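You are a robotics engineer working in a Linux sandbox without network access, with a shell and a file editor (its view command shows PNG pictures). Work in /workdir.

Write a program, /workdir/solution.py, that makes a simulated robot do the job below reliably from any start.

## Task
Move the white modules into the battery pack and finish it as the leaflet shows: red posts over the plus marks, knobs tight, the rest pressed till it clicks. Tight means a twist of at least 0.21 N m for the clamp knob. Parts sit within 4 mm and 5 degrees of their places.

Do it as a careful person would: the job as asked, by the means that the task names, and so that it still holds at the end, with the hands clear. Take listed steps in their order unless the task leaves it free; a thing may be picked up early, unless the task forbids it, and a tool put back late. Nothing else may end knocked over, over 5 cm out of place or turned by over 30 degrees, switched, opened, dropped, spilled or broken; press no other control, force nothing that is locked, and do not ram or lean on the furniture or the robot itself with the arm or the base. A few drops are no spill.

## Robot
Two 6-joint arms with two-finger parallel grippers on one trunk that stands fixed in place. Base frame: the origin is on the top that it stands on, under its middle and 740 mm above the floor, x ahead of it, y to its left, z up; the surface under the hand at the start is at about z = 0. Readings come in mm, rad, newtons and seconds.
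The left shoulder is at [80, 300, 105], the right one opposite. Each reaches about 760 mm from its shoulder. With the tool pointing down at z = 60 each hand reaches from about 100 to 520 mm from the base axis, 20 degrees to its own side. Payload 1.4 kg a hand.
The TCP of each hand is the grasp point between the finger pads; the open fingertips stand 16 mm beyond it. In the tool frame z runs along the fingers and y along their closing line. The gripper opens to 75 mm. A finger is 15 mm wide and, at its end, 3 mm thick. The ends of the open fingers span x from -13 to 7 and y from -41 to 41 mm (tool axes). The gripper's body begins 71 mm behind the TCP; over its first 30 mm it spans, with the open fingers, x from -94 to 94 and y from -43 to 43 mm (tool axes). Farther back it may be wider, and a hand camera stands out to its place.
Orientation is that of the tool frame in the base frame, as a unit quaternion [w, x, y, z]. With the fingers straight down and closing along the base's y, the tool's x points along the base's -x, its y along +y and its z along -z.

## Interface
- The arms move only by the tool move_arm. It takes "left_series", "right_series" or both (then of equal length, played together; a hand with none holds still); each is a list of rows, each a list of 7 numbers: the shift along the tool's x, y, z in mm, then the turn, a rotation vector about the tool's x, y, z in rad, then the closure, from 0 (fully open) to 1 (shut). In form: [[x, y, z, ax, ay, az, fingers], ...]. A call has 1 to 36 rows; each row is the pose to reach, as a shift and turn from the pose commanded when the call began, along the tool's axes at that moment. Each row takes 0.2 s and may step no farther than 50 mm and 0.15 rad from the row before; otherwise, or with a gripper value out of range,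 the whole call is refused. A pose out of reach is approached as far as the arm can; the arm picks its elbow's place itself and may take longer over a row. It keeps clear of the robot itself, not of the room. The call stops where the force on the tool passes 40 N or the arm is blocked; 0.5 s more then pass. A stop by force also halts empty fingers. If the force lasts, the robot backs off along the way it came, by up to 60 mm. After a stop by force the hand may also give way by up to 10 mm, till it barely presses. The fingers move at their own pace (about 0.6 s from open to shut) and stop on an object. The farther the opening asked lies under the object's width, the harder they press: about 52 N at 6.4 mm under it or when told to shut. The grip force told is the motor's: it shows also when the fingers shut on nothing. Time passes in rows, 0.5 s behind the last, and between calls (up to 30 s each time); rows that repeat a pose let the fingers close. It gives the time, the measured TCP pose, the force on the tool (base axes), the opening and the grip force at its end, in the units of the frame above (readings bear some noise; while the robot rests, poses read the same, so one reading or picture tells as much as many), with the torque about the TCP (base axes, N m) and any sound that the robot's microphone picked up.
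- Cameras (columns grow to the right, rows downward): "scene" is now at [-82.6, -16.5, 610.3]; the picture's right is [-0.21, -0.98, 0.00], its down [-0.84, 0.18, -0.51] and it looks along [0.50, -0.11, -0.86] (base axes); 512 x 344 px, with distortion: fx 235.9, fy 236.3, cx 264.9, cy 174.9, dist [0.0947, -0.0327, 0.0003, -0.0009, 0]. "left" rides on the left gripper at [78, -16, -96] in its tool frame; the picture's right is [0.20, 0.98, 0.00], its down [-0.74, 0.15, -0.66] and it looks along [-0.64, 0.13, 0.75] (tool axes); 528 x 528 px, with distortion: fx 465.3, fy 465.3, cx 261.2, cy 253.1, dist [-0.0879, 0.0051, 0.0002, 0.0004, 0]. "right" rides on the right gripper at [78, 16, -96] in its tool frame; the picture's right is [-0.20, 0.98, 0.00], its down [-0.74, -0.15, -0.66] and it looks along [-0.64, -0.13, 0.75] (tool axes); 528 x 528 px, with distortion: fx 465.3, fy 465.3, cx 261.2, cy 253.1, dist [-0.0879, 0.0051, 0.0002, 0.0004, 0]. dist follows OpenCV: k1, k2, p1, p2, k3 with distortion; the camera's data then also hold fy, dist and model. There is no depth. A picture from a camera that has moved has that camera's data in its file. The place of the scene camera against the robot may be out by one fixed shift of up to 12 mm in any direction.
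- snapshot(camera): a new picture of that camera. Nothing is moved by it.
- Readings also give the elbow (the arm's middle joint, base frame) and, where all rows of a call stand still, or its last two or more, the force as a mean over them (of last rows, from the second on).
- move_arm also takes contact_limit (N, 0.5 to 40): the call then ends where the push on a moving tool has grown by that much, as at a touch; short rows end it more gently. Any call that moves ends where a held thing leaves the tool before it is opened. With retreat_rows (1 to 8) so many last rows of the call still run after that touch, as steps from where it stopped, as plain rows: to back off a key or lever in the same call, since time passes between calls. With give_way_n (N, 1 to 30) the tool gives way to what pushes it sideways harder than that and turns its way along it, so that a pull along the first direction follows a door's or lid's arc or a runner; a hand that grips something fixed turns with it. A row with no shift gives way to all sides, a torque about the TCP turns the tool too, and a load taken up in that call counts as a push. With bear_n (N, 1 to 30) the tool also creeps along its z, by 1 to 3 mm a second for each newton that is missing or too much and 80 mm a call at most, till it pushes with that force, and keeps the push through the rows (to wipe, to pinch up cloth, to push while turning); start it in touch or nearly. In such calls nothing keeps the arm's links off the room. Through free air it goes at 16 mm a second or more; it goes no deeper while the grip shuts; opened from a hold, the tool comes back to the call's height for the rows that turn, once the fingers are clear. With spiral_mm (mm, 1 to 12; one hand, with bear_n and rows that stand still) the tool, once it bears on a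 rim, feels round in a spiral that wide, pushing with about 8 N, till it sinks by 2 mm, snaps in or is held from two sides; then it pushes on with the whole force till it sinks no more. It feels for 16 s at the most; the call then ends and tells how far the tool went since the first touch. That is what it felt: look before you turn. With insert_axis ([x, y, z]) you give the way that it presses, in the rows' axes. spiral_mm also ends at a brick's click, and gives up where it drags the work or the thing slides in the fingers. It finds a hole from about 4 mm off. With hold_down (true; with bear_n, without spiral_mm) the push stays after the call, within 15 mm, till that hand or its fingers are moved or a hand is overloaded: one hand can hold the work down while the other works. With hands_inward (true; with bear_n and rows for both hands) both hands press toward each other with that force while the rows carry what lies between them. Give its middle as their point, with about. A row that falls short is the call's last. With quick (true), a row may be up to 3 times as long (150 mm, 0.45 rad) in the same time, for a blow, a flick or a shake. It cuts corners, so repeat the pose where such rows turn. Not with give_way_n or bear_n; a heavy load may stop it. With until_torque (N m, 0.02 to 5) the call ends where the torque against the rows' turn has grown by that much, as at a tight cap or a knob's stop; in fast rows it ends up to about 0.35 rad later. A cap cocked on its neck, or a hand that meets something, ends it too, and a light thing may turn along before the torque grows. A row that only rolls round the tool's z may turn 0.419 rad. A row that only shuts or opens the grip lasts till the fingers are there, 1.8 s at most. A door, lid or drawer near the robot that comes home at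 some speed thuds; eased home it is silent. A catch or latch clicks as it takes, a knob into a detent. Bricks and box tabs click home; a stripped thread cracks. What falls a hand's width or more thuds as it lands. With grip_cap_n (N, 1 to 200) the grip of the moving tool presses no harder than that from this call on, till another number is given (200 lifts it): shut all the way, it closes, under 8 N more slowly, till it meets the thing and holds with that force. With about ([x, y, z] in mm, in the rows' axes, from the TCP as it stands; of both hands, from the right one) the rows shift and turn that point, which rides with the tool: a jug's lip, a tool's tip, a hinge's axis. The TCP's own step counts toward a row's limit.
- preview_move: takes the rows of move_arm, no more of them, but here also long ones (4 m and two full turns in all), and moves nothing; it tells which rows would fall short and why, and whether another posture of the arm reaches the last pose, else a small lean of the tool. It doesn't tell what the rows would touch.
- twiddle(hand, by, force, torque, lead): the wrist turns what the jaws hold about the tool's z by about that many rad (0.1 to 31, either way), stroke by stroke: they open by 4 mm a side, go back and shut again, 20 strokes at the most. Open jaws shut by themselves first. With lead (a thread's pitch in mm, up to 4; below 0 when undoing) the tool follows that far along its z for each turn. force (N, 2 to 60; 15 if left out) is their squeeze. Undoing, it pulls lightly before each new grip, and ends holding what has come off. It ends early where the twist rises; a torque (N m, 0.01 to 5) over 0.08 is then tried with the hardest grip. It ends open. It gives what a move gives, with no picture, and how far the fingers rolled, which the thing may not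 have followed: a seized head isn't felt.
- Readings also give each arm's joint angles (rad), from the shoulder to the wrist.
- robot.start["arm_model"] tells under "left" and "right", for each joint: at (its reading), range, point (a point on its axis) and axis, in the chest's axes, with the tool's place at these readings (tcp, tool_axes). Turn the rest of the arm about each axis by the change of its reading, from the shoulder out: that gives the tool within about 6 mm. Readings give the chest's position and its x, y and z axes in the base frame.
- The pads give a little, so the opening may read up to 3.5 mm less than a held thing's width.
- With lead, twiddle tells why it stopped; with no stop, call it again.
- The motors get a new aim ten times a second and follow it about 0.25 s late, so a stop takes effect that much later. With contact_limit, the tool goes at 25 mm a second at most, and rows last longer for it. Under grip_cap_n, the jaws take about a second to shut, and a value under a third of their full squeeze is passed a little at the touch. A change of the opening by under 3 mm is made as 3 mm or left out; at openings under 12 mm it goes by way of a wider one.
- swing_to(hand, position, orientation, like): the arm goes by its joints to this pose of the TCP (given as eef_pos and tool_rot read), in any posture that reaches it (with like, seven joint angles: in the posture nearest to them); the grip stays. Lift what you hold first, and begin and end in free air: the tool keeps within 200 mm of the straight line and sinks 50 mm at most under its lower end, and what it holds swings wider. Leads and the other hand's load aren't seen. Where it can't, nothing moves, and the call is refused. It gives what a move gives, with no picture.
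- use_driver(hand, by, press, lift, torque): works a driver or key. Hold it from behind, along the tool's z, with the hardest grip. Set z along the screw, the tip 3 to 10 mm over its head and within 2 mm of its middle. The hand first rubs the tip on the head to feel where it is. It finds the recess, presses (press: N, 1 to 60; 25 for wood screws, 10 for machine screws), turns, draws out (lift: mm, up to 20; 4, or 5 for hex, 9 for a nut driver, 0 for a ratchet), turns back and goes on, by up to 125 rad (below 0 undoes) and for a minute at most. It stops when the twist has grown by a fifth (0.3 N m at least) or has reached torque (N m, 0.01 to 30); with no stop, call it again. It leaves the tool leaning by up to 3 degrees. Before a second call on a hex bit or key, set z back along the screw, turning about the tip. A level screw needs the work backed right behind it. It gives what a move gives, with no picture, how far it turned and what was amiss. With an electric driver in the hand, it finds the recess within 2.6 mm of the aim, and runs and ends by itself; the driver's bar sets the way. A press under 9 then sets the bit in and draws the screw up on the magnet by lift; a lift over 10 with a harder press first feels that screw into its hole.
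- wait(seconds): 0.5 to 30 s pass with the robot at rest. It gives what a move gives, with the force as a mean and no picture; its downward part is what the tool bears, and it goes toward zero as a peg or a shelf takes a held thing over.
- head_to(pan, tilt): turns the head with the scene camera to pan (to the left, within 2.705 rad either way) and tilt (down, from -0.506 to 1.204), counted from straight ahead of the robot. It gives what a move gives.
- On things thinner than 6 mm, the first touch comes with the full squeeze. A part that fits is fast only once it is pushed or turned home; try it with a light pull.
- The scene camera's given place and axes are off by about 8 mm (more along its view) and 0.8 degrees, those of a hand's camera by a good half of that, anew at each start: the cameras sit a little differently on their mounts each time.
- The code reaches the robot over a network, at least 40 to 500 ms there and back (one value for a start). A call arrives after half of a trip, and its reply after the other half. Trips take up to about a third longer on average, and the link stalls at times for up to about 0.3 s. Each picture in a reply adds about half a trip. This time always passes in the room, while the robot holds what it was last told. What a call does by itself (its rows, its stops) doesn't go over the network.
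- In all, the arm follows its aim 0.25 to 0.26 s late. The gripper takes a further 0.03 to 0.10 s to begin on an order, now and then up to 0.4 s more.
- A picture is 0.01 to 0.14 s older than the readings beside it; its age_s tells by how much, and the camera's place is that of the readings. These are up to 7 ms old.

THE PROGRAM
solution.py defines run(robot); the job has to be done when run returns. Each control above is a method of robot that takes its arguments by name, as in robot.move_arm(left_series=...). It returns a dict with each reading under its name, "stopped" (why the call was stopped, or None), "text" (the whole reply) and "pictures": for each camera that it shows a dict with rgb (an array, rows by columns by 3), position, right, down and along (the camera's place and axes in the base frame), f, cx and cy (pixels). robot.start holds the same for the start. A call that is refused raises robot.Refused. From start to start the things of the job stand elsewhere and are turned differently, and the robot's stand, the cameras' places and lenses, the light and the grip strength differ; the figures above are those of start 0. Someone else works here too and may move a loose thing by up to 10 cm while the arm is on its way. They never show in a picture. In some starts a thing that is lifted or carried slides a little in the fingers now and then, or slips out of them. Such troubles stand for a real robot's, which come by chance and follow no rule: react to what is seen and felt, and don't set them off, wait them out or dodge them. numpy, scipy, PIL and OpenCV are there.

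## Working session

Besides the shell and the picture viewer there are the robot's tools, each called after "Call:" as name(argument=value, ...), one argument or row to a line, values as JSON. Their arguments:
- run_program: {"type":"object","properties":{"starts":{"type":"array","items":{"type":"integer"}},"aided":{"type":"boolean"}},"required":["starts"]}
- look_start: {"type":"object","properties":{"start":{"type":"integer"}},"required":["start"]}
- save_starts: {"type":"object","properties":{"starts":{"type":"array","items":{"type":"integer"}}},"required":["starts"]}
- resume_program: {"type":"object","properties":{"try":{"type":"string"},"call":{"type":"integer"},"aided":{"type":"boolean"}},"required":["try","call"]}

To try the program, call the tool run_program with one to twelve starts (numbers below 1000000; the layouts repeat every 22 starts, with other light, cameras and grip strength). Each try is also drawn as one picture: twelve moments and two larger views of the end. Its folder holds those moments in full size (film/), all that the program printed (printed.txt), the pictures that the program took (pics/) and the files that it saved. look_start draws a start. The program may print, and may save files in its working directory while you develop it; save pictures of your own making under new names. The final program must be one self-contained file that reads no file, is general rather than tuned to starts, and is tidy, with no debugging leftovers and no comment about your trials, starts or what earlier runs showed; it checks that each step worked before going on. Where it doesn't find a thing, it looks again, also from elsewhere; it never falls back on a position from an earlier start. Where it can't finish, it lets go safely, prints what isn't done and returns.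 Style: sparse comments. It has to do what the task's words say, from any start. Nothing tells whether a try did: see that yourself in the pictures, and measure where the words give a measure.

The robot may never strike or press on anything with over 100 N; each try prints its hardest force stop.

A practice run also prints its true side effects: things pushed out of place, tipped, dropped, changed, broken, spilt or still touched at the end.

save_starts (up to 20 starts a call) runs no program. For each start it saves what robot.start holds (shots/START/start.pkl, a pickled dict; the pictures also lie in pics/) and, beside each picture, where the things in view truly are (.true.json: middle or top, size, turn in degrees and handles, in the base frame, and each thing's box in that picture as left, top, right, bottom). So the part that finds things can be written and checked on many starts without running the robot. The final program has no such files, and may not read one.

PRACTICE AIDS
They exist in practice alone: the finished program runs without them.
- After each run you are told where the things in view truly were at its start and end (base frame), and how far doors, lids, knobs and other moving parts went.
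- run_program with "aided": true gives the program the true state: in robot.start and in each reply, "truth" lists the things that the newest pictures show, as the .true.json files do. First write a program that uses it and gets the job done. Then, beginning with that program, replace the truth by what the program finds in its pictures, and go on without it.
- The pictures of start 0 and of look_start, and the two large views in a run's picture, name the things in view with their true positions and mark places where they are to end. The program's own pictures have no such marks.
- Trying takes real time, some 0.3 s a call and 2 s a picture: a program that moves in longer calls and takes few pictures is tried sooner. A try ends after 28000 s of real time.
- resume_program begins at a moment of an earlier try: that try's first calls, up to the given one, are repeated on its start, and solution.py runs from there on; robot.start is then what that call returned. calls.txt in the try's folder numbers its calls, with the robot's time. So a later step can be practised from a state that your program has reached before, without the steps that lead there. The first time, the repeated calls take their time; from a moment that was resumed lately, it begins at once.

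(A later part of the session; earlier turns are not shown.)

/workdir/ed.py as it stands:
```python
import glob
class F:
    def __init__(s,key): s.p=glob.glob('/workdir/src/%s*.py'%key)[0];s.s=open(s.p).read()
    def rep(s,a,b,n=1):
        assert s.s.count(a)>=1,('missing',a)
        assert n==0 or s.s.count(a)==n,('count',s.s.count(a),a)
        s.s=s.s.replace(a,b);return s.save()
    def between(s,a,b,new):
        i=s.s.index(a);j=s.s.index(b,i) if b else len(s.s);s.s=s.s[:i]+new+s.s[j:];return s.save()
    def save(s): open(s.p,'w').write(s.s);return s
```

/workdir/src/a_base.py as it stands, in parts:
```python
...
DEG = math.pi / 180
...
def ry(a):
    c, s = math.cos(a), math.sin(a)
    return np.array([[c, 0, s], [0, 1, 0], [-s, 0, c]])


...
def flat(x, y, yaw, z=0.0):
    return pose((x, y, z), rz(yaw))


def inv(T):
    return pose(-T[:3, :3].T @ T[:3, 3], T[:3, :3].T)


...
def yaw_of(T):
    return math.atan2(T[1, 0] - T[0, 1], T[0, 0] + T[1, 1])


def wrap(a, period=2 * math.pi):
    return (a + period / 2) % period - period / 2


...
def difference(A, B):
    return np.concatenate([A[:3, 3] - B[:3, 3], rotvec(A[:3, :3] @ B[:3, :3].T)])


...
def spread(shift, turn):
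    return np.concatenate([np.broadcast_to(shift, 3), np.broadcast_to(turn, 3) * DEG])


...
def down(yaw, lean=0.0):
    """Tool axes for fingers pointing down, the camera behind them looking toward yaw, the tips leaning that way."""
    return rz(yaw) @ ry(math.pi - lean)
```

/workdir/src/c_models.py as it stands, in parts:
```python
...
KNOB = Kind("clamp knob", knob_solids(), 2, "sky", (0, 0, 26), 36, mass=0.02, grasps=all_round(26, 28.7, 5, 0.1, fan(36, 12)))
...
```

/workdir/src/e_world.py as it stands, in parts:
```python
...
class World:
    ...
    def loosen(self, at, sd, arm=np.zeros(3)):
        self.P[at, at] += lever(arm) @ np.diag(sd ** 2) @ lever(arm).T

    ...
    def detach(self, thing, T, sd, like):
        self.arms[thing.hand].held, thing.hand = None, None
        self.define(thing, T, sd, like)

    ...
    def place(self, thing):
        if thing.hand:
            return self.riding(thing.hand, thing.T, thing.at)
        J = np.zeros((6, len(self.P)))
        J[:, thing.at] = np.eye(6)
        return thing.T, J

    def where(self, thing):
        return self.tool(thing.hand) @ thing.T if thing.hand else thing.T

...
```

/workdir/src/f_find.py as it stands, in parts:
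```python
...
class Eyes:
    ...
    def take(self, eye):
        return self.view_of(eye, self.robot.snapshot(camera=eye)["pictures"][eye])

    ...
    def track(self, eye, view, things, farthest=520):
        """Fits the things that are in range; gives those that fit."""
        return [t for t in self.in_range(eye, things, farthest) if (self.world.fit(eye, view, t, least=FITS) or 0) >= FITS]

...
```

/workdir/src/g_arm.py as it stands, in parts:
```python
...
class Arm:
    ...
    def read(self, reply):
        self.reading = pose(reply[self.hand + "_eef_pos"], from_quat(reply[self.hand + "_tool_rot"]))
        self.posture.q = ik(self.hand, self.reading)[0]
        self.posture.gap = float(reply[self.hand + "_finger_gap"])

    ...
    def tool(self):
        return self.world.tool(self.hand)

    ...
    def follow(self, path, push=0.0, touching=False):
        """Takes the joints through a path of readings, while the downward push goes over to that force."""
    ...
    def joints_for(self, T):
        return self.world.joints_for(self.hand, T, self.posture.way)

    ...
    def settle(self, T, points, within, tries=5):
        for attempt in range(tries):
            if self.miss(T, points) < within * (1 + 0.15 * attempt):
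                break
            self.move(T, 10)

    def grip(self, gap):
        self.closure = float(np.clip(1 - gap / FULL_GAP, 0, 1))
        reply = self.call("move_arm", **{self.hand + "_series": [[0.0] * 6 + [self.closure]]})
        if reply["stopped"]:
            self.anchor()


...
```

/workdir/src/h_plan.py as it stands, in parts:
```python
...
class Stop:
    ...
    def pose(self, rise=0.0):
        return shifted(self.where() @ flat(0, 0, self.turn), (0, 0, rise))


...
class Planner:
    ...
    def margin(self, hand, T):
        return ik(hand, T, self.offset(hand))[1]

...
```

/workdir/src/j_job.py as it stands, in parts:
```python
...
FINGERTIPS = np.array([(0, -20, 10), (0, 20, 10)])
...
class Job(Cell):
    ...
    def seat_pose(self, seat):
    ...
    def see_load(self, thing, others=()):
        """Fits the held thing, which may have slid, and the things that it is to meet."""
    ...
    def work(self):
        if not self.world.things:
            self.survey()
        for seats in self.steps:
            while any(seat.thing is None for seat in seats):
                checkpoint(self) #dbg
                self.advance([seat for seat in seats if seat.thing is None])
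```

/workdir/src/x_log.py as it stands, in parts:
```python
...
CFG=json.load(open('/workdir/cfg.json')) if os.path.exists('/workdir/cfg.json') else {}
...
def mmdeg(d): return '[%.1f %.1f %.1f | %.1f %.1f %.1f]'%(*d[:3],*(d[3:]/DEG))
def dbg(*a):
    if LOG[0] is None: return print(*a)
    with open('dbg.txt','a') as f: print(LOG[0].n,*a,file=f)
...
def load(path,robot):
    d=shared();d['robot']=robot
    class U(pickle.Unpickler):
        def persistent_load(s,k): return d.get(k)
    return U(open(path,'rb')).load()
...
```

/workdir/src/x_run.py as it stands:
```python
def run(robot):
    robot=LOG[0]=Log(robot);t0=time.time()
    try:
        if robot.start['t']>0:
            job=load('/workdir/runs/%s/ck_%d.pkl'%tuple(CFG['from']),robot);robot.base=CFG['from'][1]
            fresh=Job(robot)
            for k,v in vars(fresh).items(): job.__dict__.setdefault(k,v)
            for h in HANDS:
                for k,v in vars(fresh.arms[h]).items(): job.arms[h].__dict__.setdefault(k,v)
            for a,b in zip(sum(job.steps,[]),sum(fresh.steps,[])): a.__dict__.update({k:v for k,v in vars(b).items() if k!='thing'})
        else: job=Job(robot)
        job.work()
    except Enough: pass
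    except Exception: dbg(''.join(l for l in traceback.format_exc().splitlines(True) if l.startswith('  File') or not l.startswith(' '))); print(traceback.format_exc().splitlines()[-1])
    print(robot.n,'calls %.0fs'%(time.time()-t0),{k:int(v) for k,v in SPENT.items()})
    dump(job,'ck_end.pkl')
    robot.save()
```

```bash
cd /workdir; cat $(ls -d runs/* | tail -1)/dbg.txt
```

```text
410 --- checkpoint
410 put clamp frame [ 0.  0. 67.] lean 32 [336.5  46.5  66.9]
412 load 0.54 3.6 [0.0 -0.0 -0.2 | 0.6 0.0 -0.3]
415 load 0.66 1.3 [0.2 0.0 -0.2 | 0.2 0.1 -0.2]
416 helper 6 True [-2.1 -0.1 0.2 | 0.4 -0.2 -0.1]
418 over [-0.0 0.1 19.5 | 0.0 -0.0 0.0]
419 down [0.2 -0.2 1.1 | 0.4 -0.1 0.1] []
421 press 8 [-0.9 0.2 0.9 | 0.4 -0.1 0.0] [] [2.9, 0.5, 13.9]
425 after True [-0.1 -0.1 0.0 | -0.1 0.1 0.1]
425 --- checkpoint
425 costs [0.2, 0.2]
427 pick clamp knob right lean 0 gap 49 [ 159.6 -444.1    0. ]
433 at grasp [-1.0 0.0 0.8 | 0.1 0.4 0.5]
434 gap 27.7 28.7
436 load 0.62 1.6 [0.7 -0.0 -0.3 | 0.2 -0.0 -0.2]
436 --- checkpoint
436 put clamp knob [160.   0.  75.] lean 0 [ 330.6 -113.5   75.1]
438 load 0.62 0.6 [0.1 0.0 -0.2 | 0.1 -0.1 -0.1]
440 load 0.60 0.2 [0.0 0.0 -0.1 | 0.1 -0.0 -0.1]
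443 over [-0.0 -0.7 11.9 | -0.1 -0.2 -0.2]
444 down [0.6 2.2 7.2 | 0.5 -0.1 0.2] []
444 --- checkpoint
445 load 0.62 1.5 [-0.1 -0.1 0.1 | 0.2 -0.5 -0.1]
445 knob [0.5 0.8 7.7 | 0.0 0.2 0.1]
447 STOPPED the arm has no room for the strokes
447 KEYS {'fingers rolled': 0.052, 'strokes': 3}
447 t: 1180.2
left_eef_pos: [132.4, 621.4, 375.2]
left_tool_rot: [0.338, -0.563, 0.704, 0.271]
left_contact_force: [-0.5, -0.2, -0.1]
left_torque: [-0.02, 0.03, -0.03]
left_finger_gap: 61.2
left_grasp_force: 0.2
left_joint angles: [-1.349, -0.059, 0.0, 1.012, 1.292, 1.569, -0.002]
left_elbow: [61.0, 303.9, 369.0]
right_eef_pos: [324.9, -116.5, 101.0]
right_tool_rot: [-0.017, 0.708, 0.706, 0.011]
right [-4.8 -7.9 -10.1 | -0.4 1.4 -13.6]
449 KEYS {'fingers rolled': 0.052, 'strokes': 3}
449 t: 1243.2
left_eef_pos: [132.4, 621.1, 375.7]
left_tool_rot: [0.339, -0.563, 0.703, 0.271]
left_contact_force: [-0.5, -0.6, 0.5]
left_mean force: [0.15, 0.31, 0.27]
left_torque: [-0.01, 0.0, -0.06]
left_finger_gap: 61.2
left_grasp_force: 0.1
left_joint angles: [-1.349, -0.061, 0.0, 1.012, 1.292, 1.571, 0.0]
left_elbow: [61.0, 303.9, 369.0]
right_eef_pos: [327.9, -118.1, 95.0]
right_tool_rot: [-0.0 [-2.6 -8.0 -16.3 | 1.3 0.8 7.7]
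451 STOPPED the arm has no room for the strokes
451 KEYS {'fingers rolled': 0.052, 'strokes': 3}
451 t: 1281.8
left_eef_pos: [132.2, 620.9, 376.0]
left_tool_rot: [0.34, -0.562, 0.703, 0.272]
left_contact_force: [0.1, 0.3, 0.0]
left_torque: [0.02, -0.03, -0.03]
left_finger_gap: 61.2
left_grasp_force: 0.0
left_joint angles: [-1.349, -0.063, 0.0, 1.012, 1.292, 1.571, 0.0]
left_elbow: [61.0, 303.9, 369.0]
right_eef_pos: [324.1, -119.0, 92.9]
right_tool_rot: [-0.036, 0.716, 0.697, 0.018]
right_contact [-6.3 -7.7 -18.9 | 2.1 1.5 -14.9]
452 Traceback (most recent call last):
  File "solution.py", line 2095, in run
  File "solution.py", line 2034, in work
  File "solution.py", line 2018, in advance
  File "solution.py", line 1993, in put
<run_path>.Trouble: enough
```

```bash
cd /workdir; python - <<'E'
import pickle
st,calls=pickle.load(open('runs/019_start17/log.pkl','rb'))
for n,kw,r,_ in calls[-9:]:
    if 't' in r and 'right_eef_pos' in r: print(n,r['t'],r['right_eef_pos'],r['right_joint angles'],r['right_finger_gap'],r['right_torque'],r['right_contact_force'])
    if n=='twiddle': print('   ',[l for l in r['text'].splitlines() if not l.startswith(('left','right_','chest','head','t:'))])
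E
```

```text
move_arm 1139.8 [325.1, -107.7, 118.7] [0.473, 0.131, 0.0, 1.721, 1.262, 1.525, 1.808] 27.7 [-0.4, 0.12, -0.03] [1.9, 0.8, 13.9]
move_arm 1142.3 [325.7, -108.5, 119.5] [0.469, 0.129, 0.0, 1.719, 1.264, 1.525, 1.806] 27.7 [0.01, -0.04, -0.04] [-2.6, 0.0, -1.7]
twiddle 1180.2 [324.9, -116.5, 101.0] [0.463, 0.099, 0.0, 1.824, 1.208, 1.531, 2.035] 27.0 [-0.04, -0.08, 0.04] [3.6, 2.0, 0.3]
    ['fingers rolled: 0.052', 'strokes: 3', 'stopped: the arm has no room for the strokes']
twiddle 1243.2 [327.9, -118.1, 95.0] [0.424, 0.166, 0.0, 1.778, 1.183, 1.501, 1.628] 74.9 [0.0, 0.08, 0.04] [2.2, 0.1, 1.5]
    ['fingers rolled: 0.052', 'strokes: 3']
twiddle 1281.8 [324.1, -119.0, 92.9] [0.436, 0.093, 0.0, 1.873, 1.166, 1.491, 2.035] 54.3 [-0.04, 0.03, 0.24] [4.3, 2.8, 1.5]
    ['fingers rolled: 0.052', 'strokes: 3', 'stopped: the arm has no room for the strokes']
```

View /workdir/runs/019_start17/film.png

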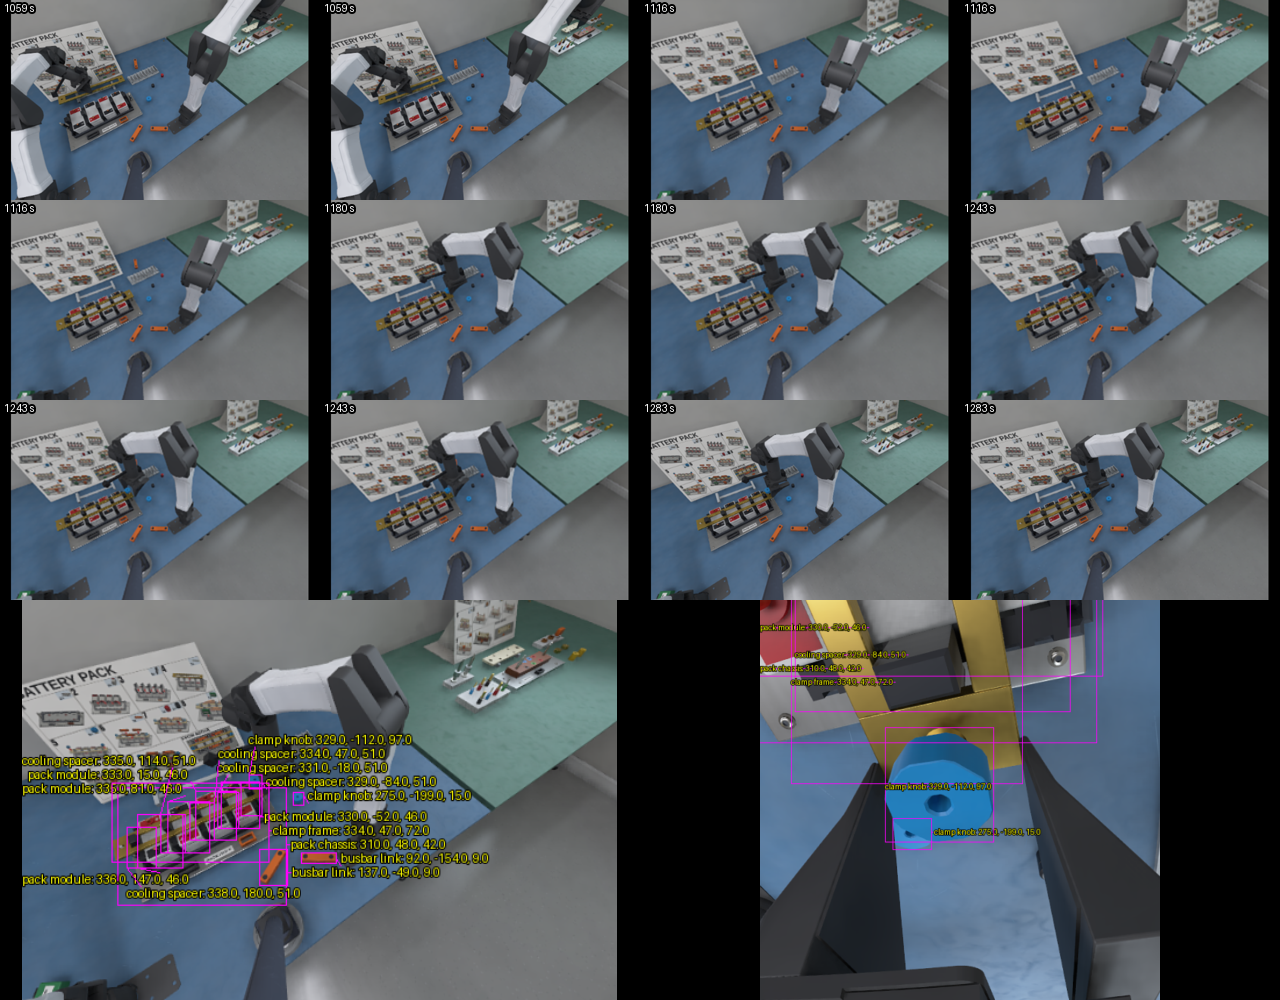

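```bash
cd /workdir; python - <<'E' && ./mk.sh && echo ok
from ed import F
F('x_run').rep("        job.work()","""        if CFG.get('exp'): exec(open('/workdir/'+CFG['exp']).read(),dict(globals(),job=job,robot=robot))
        else: job.work()""")
E
cat > exp1.py <<'E'
W=job.world;th=job.held;hand=th.hand;arm=job.arms[hand];seat=job.steps[3][1];S=job.seat_pose(seat)
beside=[t for t in W.things if t is job.chassis or t.kind.mass and not t.loose]
job.see_load(th,beside)
arm.follow([arm.posture.q],touching=True)
grasp=[g for g in KNOB.grasps if g.T[2,2]<-0.99][0]
def tool_at(yaw,z): return pose(S[:3,3]+(0,0,z+36),down(yaw))
def yaw_now(): return yaw_of(arm.tool@pose(R=ry(math.pi)))
T=W.where(th);z=T[2,3]-S[2,3]
W.detach(th,flat(*S[:2,3],yaw_of(T),T[2,3]),spread((0.5,0.5,1),(2,2,3)),W.place(job.chassis))
def sweep(a,b,z0,z1,step=0.12):
    n=int(abs(b-a)/step)+2
    return [arm.joints_for(tool_at(a+s*(b-a),z0+s*(z1-z0))) for s in np.arange(1,n+1)/n]
robot.move_arm(**{hand+'_series':[[0]*6+[arm.closure]]},grip_cap_n=15)
for stroke in range(6):
    arm.grip(50)
    W.loosen(th.at,spread((0.2,0.2,1),(0.5,0.5,8)))
    got=job.eyes.track(hand,job.eyes.take(hand),beside+[th])
    z=th.T[2,3]-S[2,3]
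    dbg('seen',th in got,mmdeg(difference(inv(S)@th.T,np.eye(4))))
    y=yaw_now();flats=y+wrap(yaw_of(th.T)-y,36*DEG)
    ks=[k for k in range(-8,9)];ok={k:job.planner.margin(hand,tool_at(flats+k*36*DEG,z)) for k in ks}
    hi=0
    while ok[hi+1]>0.06: hi+=1
    lo=0
    while ok[lo-1]>0.06: lo-=1
    a=flats+hi*36*DEG
    arm.follow(sweep(y,a,z,z))
    W.loosen(th.at,spread((0.2,0.2,0.5),(0.5,0.5,1)))
    got=job.eyes.track(hand,job.eyes.take(hand),beside+[th]);z=th.T[2,3]-S[2,3]
    dbg('back',hi,lo,th in got,mmdeg(difference(inv(S)@th.T,np.eye(4))),mmdeg(difference(arm.tool,tool_at(a,z))))
    arm.settle(tool_at(a,z),FINGERTIPS,1.2,3)
    arm.grip(0);dbg('gap',arm.posture.gap,robot.calls[-1][2][hand+'_grasp_force'])
    y0=yaw_now()
    for k in range(hi-lo):
        p=sweep(a,a-36*DEG,z,z-0.15);a-=36*DEG;z-=0.15
        arm.follow(p,push=2);r=robot.calls[-1][2]
        dbg('  turn',(p[-1]-arm.posture.q)/DEG,mmdeg(difference(arm.tool,tool_at(a,z))),r[hand+'_torque'],r[hand+'_finger_gap'])
        if abs((p[-1]-arm.posture.q)[5])>2.5*DEG: break
    arm.follow([arm.posture.q],touching=True)
    th.T=th.T@flat(0,0,wrap(yaw_now()-y0-math.pi/2*0))
    if k<hi-lo-1: break
arm.grip(50)
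W.loosen(th.at,spread((0.2,0.2,1),(0.5,0.5,8)))
got=job.eyes.track(hand,job.eyes.take(hand),beside+[th])
dbg('seen',th in got,mmdeg(difference(inv(S)@th.T,np.eye(4))))
E
echo '{"parts":19,"from":["019_start17",444],"exp":"exp1.py"}' > cfg.json
```

```text
ok
```

Call:
resume_program(
  try="runs/019_start17",
  call=444,
)

```text
start 17: the program ran to its end; ended at 1349 s after 82 calls; force stops 0; side effects: none; picture: runs/020_start17/film.png
truly, at the start (base frame, mm): pack chassis middle [310.0, 48.0, 42.0], turned -92.0 degrees; pack module middle [274.0, 302.0, 36.0], turned 87.0 degrees; pack module middle [301.0, 390.0, 36.0], turned -80.0 degrees; pack module middle [472.0, 293.0, 36.0], turned -100.0 degrees; pack module middle [514.0, 414.0, 36.0], turned -3.0 degrees; cooling spacer middle [481.0, -185.0, 47.0], turned -89.0 degrees; cooling spacer middle [482.0, -229.0, 47.0], turned -89.0 degrees; cooling spacer middle [482.0, -273.0, 47.0], turned -89.0 degrees; cooling spacer middle [483.0, -317.0, 47.0], turned -89.0 degrees; cooling spacer middle [483.0, -361.0, 47.0], turned -89.0 degrees; clamp frame middle [507.0, 34.0, 18.0], turned -94.0 degrees; clamp knob middle [275.0, -199.0, 15.0], turned -110.0 degrees; clamp knob middle [159.0, -442.0, 15.0], turned 91.0 degrees; busbar link middle [137.0, -49.0, 9.0], turned -60.0 degrees; busbar link middle [92.0, -154.0, 9.0], turned 55.0 degrees; busbar link middle [603.0, -277.0, 9.0], turned -21.0 degrees
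truly, at the end (base frame, mm): pack chassis middle [310.0, 48.0, 42.0], turned -92.0 degrees; pack module middle [335.0, 81.0, 46.0], turned 88.0 degrees; pack module middle [336.0, 147.0, 46.0], turned -92.0 degrees; pack module middle [333.0, 15.0, 46.0], turned -92.0 degrees; pack module middle [330.0, -52.0, 46.0], turned 88.0 degrees; cooling spacer middle [331.0, -18.0, 51.0], turned -92.0 degrees; cooling spacer middle [338.0, 180.0, 51.0], turned 87.0 degrees; cooling spacer middle [335.0, 114.0, 51.0], turned -91.0 degrees; cooling spacer middle [329.0, -84.0, 51.0], turned -91.0 degrees; cooling spacer middle [334.0, 47.0, 51.0], turned -92.0 degrees; clamp frame middle [333.0, 49.0, 72.0], turned -92.0 degrees; clamp knob middle [275.0, -199.0, 15.0], turned -110.0 degrees; clamp knob middle [329.0, -112.0, 94.0], turned -26.0 degrees; busbar link middle [137.0, -49.0, 9.0], turned -60.0 degrees; busbar link middle [92.0, -154.0, 9.0], turned 55.0 degrees; busbar link middle [603.0, -277.0, 9.0], turned -21.0 degrees
526 calls 177s {'snapshot': 12, 'move_arm': 154}
```

```bash
cd /workdir; cat $(ls -d runs/* | tail -1)/dbg.txt
```

```text
445 load 0.63 1.5 [-0.1 -0.1 0.1 | 0.2 -0.5 -0.0]
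449 seen True [-0.4 -0.1 8.3 | -1.2 0.4 126.6]
452 back 6 0 True [0.6 0.1 7.3 | -0.6 0.4 126.3] [-0.1 -0.1 1.2 | 0.3 0.3 0.3]
453 gap 28.9 14.1
454   turn [ 0.1 -0.3  0.4 -0.6 -0.2 -0.2] [0.1 -1.3 0.9 | -0.5 0.1 -0.2] [0.09, -0.12, 0.04] 28.9
455   turn [ 0.1 -0.2  0.4 -0.5  0.1 -0.1] [-0.3 -0.4 0.7 | -0.1 0.3 -0.2] [-0.02, -0.17, 0.02] 28.5
456   turn [ 0.1 -0.2  0.3 -0.5 -0.2 -0.1] [0.1 -1.1 0.4 | -0.3 0.2 -0.1] [0.09, 0.04, 0.03] 28.5
457   turn [ 0.2 -0.3  0.7 -0.4  0.   0.2] [1.6 -0.0 1.4 | 0.1 0.0 -0.0] [-0.13, 0.07, 0.04] 28.1
458   turn [ 0.1  0.   0.3 -0.2 -0.6 -0.1] [1.6 -1.5 1.1 | -0.4 -0.4 -0.1] [-0.05, 0.05, 0.06] 28.1
459   turn [-0.1  0.2  0.1 -0.2 -0.  -0.1] [-0.2 0.1 1.4 | 0.1 -0.1 -0.1] [-0.11, 0.21, 0.1] 28.1
462 seen True [0.3 -0.1 6.5 | 0.4 -1.0 -90.7]
465 back 6 0 True [1.0 0.0 6.3 | 0.1 -0.7 -90.1] [0.3 -1.3 1.0 | -0.1 0.1 0.1]
467 gap 28.1 11.8
468   turn [ 0.2 -0.3  0.5 -0.7 -0.1 -0. ] [-0.1 -1.6 0.7 | -0.5 0.3 -0.2] [0.05, -0.08, 0.08] 28.1
469   turn [ 0.2 -0.3  0.5 -0.7  0.2 -0. ] [-0.9 -1.0 0.3 | -0.2 0.6 -0.2] [0.07, -0.2, 0.1] 28.1
470   turn [ 0.1 -0.1  0.2 -0.6 -0.2 -0.1] [-0.9 -1.6 0.6 | -0.4 0.4 -0.1] [0.15, 0.01, 0.06] 28.1
471   turn [ 0.1  0.1  0.1 -0.3  0.2 -0. ] [-0.6 -0.0 1.1 | 0.2 0.2 -0.1] [-0.14, 0.11, 0.09] 28.1
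472   turn [-0.  -0.2  0.5 -0.6 -0.1  0.2] [-0.1 -0.4 1.1 | -0.2 0.2 0.2] [0.08, 0.04, 0.11] 28.1
473   turn [-0.3 -0.   0.3 -0.3  0.2  0. ] [-1.0 2.0 1.4 | 0.2 0.1 0.3] [-0.1, 0.05, 0.11] 28.1
476 seen True [0.6 -0.2 5.9 | -0.7 -0.9 54.0]
479 back 6 0 True [1.2 0.1 5.8 | -0.2 -0.2 54.3] [0.5 -0.4 0.4 | 0.1 0.1 -0.0]
480 gap 28.1 16.7
481   turn [ 0.2 -0.2  0.2 -0.4 -0.  -0.1] [-0.1 -1.6 0.1 | -0.3 0.2 -0.2] [0.09, -0.11, 0.06] 28.1
482   turn [ 0.1 -0.1  0.  -0.3  0.2 -0. ] [-0.9 -0.8 -0.3 | -0.1 0.4 -0.1] [0.03, -0.19, 0.06] 28.1
483   turn [ 0.1 -0.3  0.3 -0.5 -0.3 -0. ] [-0.3 -1.4 0.1 | -0.5 0.3 -0.1] [0.15, -0.11, 0.05] 28.1
484   turn [ 0.2 -0.1  0.2 -0.3  0.3  0.3] [-0.0 -0.3 0.7 | 0.2 0.3 0.1] [-0.09, -0.06, 0.11] 28.1
485   turn [ 0.1 -0.   0.2 -0.2 -0.2 -0. ] [0.5 -0.9 0.5 | -0.2 -0.1 -0.1] [-0.03, 0.13, 0.05] 28.1
486   turn [-0.2 -0.   0.2 -0.2  0.2 -0.2] [-0.7 1.5 0.7 | 0.2 0.1 -0.0] [-0.04, 0.07, 0.09] 28.1
489 seen True [0.6 -0.1 5.1 | 0.9 0.0 -157.8]
492 back 6 0 True [1.2 -0.0 5.2 | 0.2 -0.2 -157.7] [0.4 0.0 1.1 | 0.1 -0.1 -0.0]
493 gap 28.5 12.3
494   turn [ 0.1 -0.2  0.3 -0.6 -0.   0. ] [-0.2 -1.6 0.4 | -0.4 0.3 -0.1] [0.07, -0.16, 0.09] 28.1
495   turn [ 0.2 -0.4  0.5 -0.8  0.2 -0. ] [-0.8 -1.1 0.5 | -0.3 0.6 -0.2] [0.01, -0.17, 0.0] 28.1
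496   turn [ 0.1 -0.2  0.3 -0.7 -0.3 -0.1] [-0.5 -2.0 0.6 | -0.5 0.3 -0.2] [0.17, -0.02, 0.09] 28.1
497   turn [ 0.1  0.3 -0.1 -0.1  0.1  0. ] [-0.6 -0.2 1.0 | 0.2 0.0 -0.1] [-0.15, 0.04, 0.03] 28.1
498   turn [ 0.1  0.   0.2 -0.4 -0.3 -0.1] [0.3 -1.2 1.0 | -0.3 -0.0 -0.1] [-0.07, 0.14, 0.08] 28.1
499   turn [ 0.1 -0.1  0.3 -0.4  0.2  0. ] [0.1 -0.0 1.3 | 0.2 0.2 -0.1] [-0.13, 0.0, 0.07] 28.1
502 seen True [0.7 -0.1 4.5 | 0.1 -0.2 -6.6]
504 back 5 0 True [1.0 0.0 4.6 | 0.1 -0.1 -6.3] [0.8 -1.2 0.6 | 0.0 0.2 -0.1]
506 gap 28.9 13.7
507   turn [ 0.  -0.3  0.2 -0.4 -0.5 -0.2] [0.1 -1.4 0.2 | -0.6 0.0 -0.1] [0.05, -0.09, 0.08] 28.5
508   turn [ 0.1 -0.4  0.4 -0.6  0.   0.1] [-0.1 -0.8 0.1 | -0.2 0.4 -0.1] [0.0, -0.1, 0.08] 28.5
509   turn [ 0.1  0.2  0.   0.1 -0.3 -0.1] [1.1 -1.0 0.7 | -0.1 -0.4 -0.2] [-0.03, 0.13, 0.04] 28.5
510   turn [ 0.3  0.   0.2 -0.1  0.   0.1] [1.4 -1.0 1.1 | 0.2 -0.1 -0.2] [-0.13, 0.03, 0.07] 28.1
511   turn [ 0.1  0.1  0.1 -0.1 -0.6 -0.2] [1.4 -2.0 0.8 | -0.4 -0.4 -0.3] [-0.08, 0.17, 0.05] 28.1
514 seen True [0.5 -0.1 4.1 | 0.4 0.3 -179.2]
516 back 5 0 True [1.1 0.0 4.2 | -0.0 0.2 -179.1] [0.8 -0.7 1.6 | -0.0 -0.1 -0.1]
518 gap 28.9 14.2
519   turn [ 0.2 -0.1  0.2 -0.5  0.2 -0.1] [-0.9 -1.1 0.8 | -0.1 0.3 -0.2] [0.01, -0.16, 0.04] 28.9
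520   turn [ 0.1 -0.4  0.6 -1.  -0.3  0. ] [-0.6 -2.0 1.1 | -0.7 0.5 -0.1] [0.06, -0.08, 0.08] 28.9
521   turn [ 0.   0.3 -0.  -0.2  0.1  0.2] [-0.9 -0.5 1.5 | 0.1 0.0 0.2] [-0.11, 0.05, 0.09] 28.9
522   turn [ 0.1  0.3 -0.  -0.1 -0.2  0.1] [0.0 -1.2 1.4 | -0.0 -0.2 0.0] [0.01, 0.01, 0.07] 28.9
523   turn [ 0.1  0.3 -0.  -0.1  0.2  0.1] [-0.3 -0.3 1.7 | 0.3 -0.1 -0.0] [-0.17, 0.12, 0.11] 28.9
526 seen True [0.6 -0.3 3.8 | 0.0 -0.3 5.7]
```

```bash
cd /workdir; ls; wc -l src/*; cat cfg.json; cat mk.sh; ls runs
```

```text
__pycache__
cfg.json
colours.pkl
crop.py
dev.py
devw.py
ed.py
exp1.py
fitgeo.py
fitshow.py
kin.pkl
kin0.py
mk.sh
mont.py
mounts.pkl
parts0.py
pics
plot.py
runs
session.pkl
shots
show.py
solution.py
src
start0
t1.py
t10.py
t11.py
t12.py
t13.py
t14.py
t15.py
t16.py
t17.py
t18.py
t2.py
t20.py
t21.py
t22.py
t23.py
t24.py
t25.py
t26.py
t3.py
t4.py
t5.py
t6.py
t7.py
t8.py
t9.py
v
x_explore_old.py
   196 src/a_base.py
   169 src/b_shapes.py
   194 src/c_models.py
   192 src/d_view.py
   254 src/e_world.py
   281 src/f_find.py
   175 src/g_arm.py
   241 src/h_plan.py
   103 src/i_cell.py
   229 src/j_job.py
    49 src/x_log.py
    18 src/x_run.py
  2101 total
{"parts":19,"from":["019_start17",444],"exp":"exp1.py"}
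#!/bin/sh
cat /workdir/src/[a-w]_*.py /workdir/src/x_log.py /workdir/src/x_run.py > /workdir/solution.py && python -m py_compile /workdir/solution.py
002_start1
003_start0
004_start0
005_start10
005_start17
005_start3
005_start5
006_start5
007_start0
008_start0
009_start0
010_start17
010_start5
011_start17
012_start17
013_start17
014_start17
015_start17
016_start17
017_start17
018_start17
019_start17
020_start17
```

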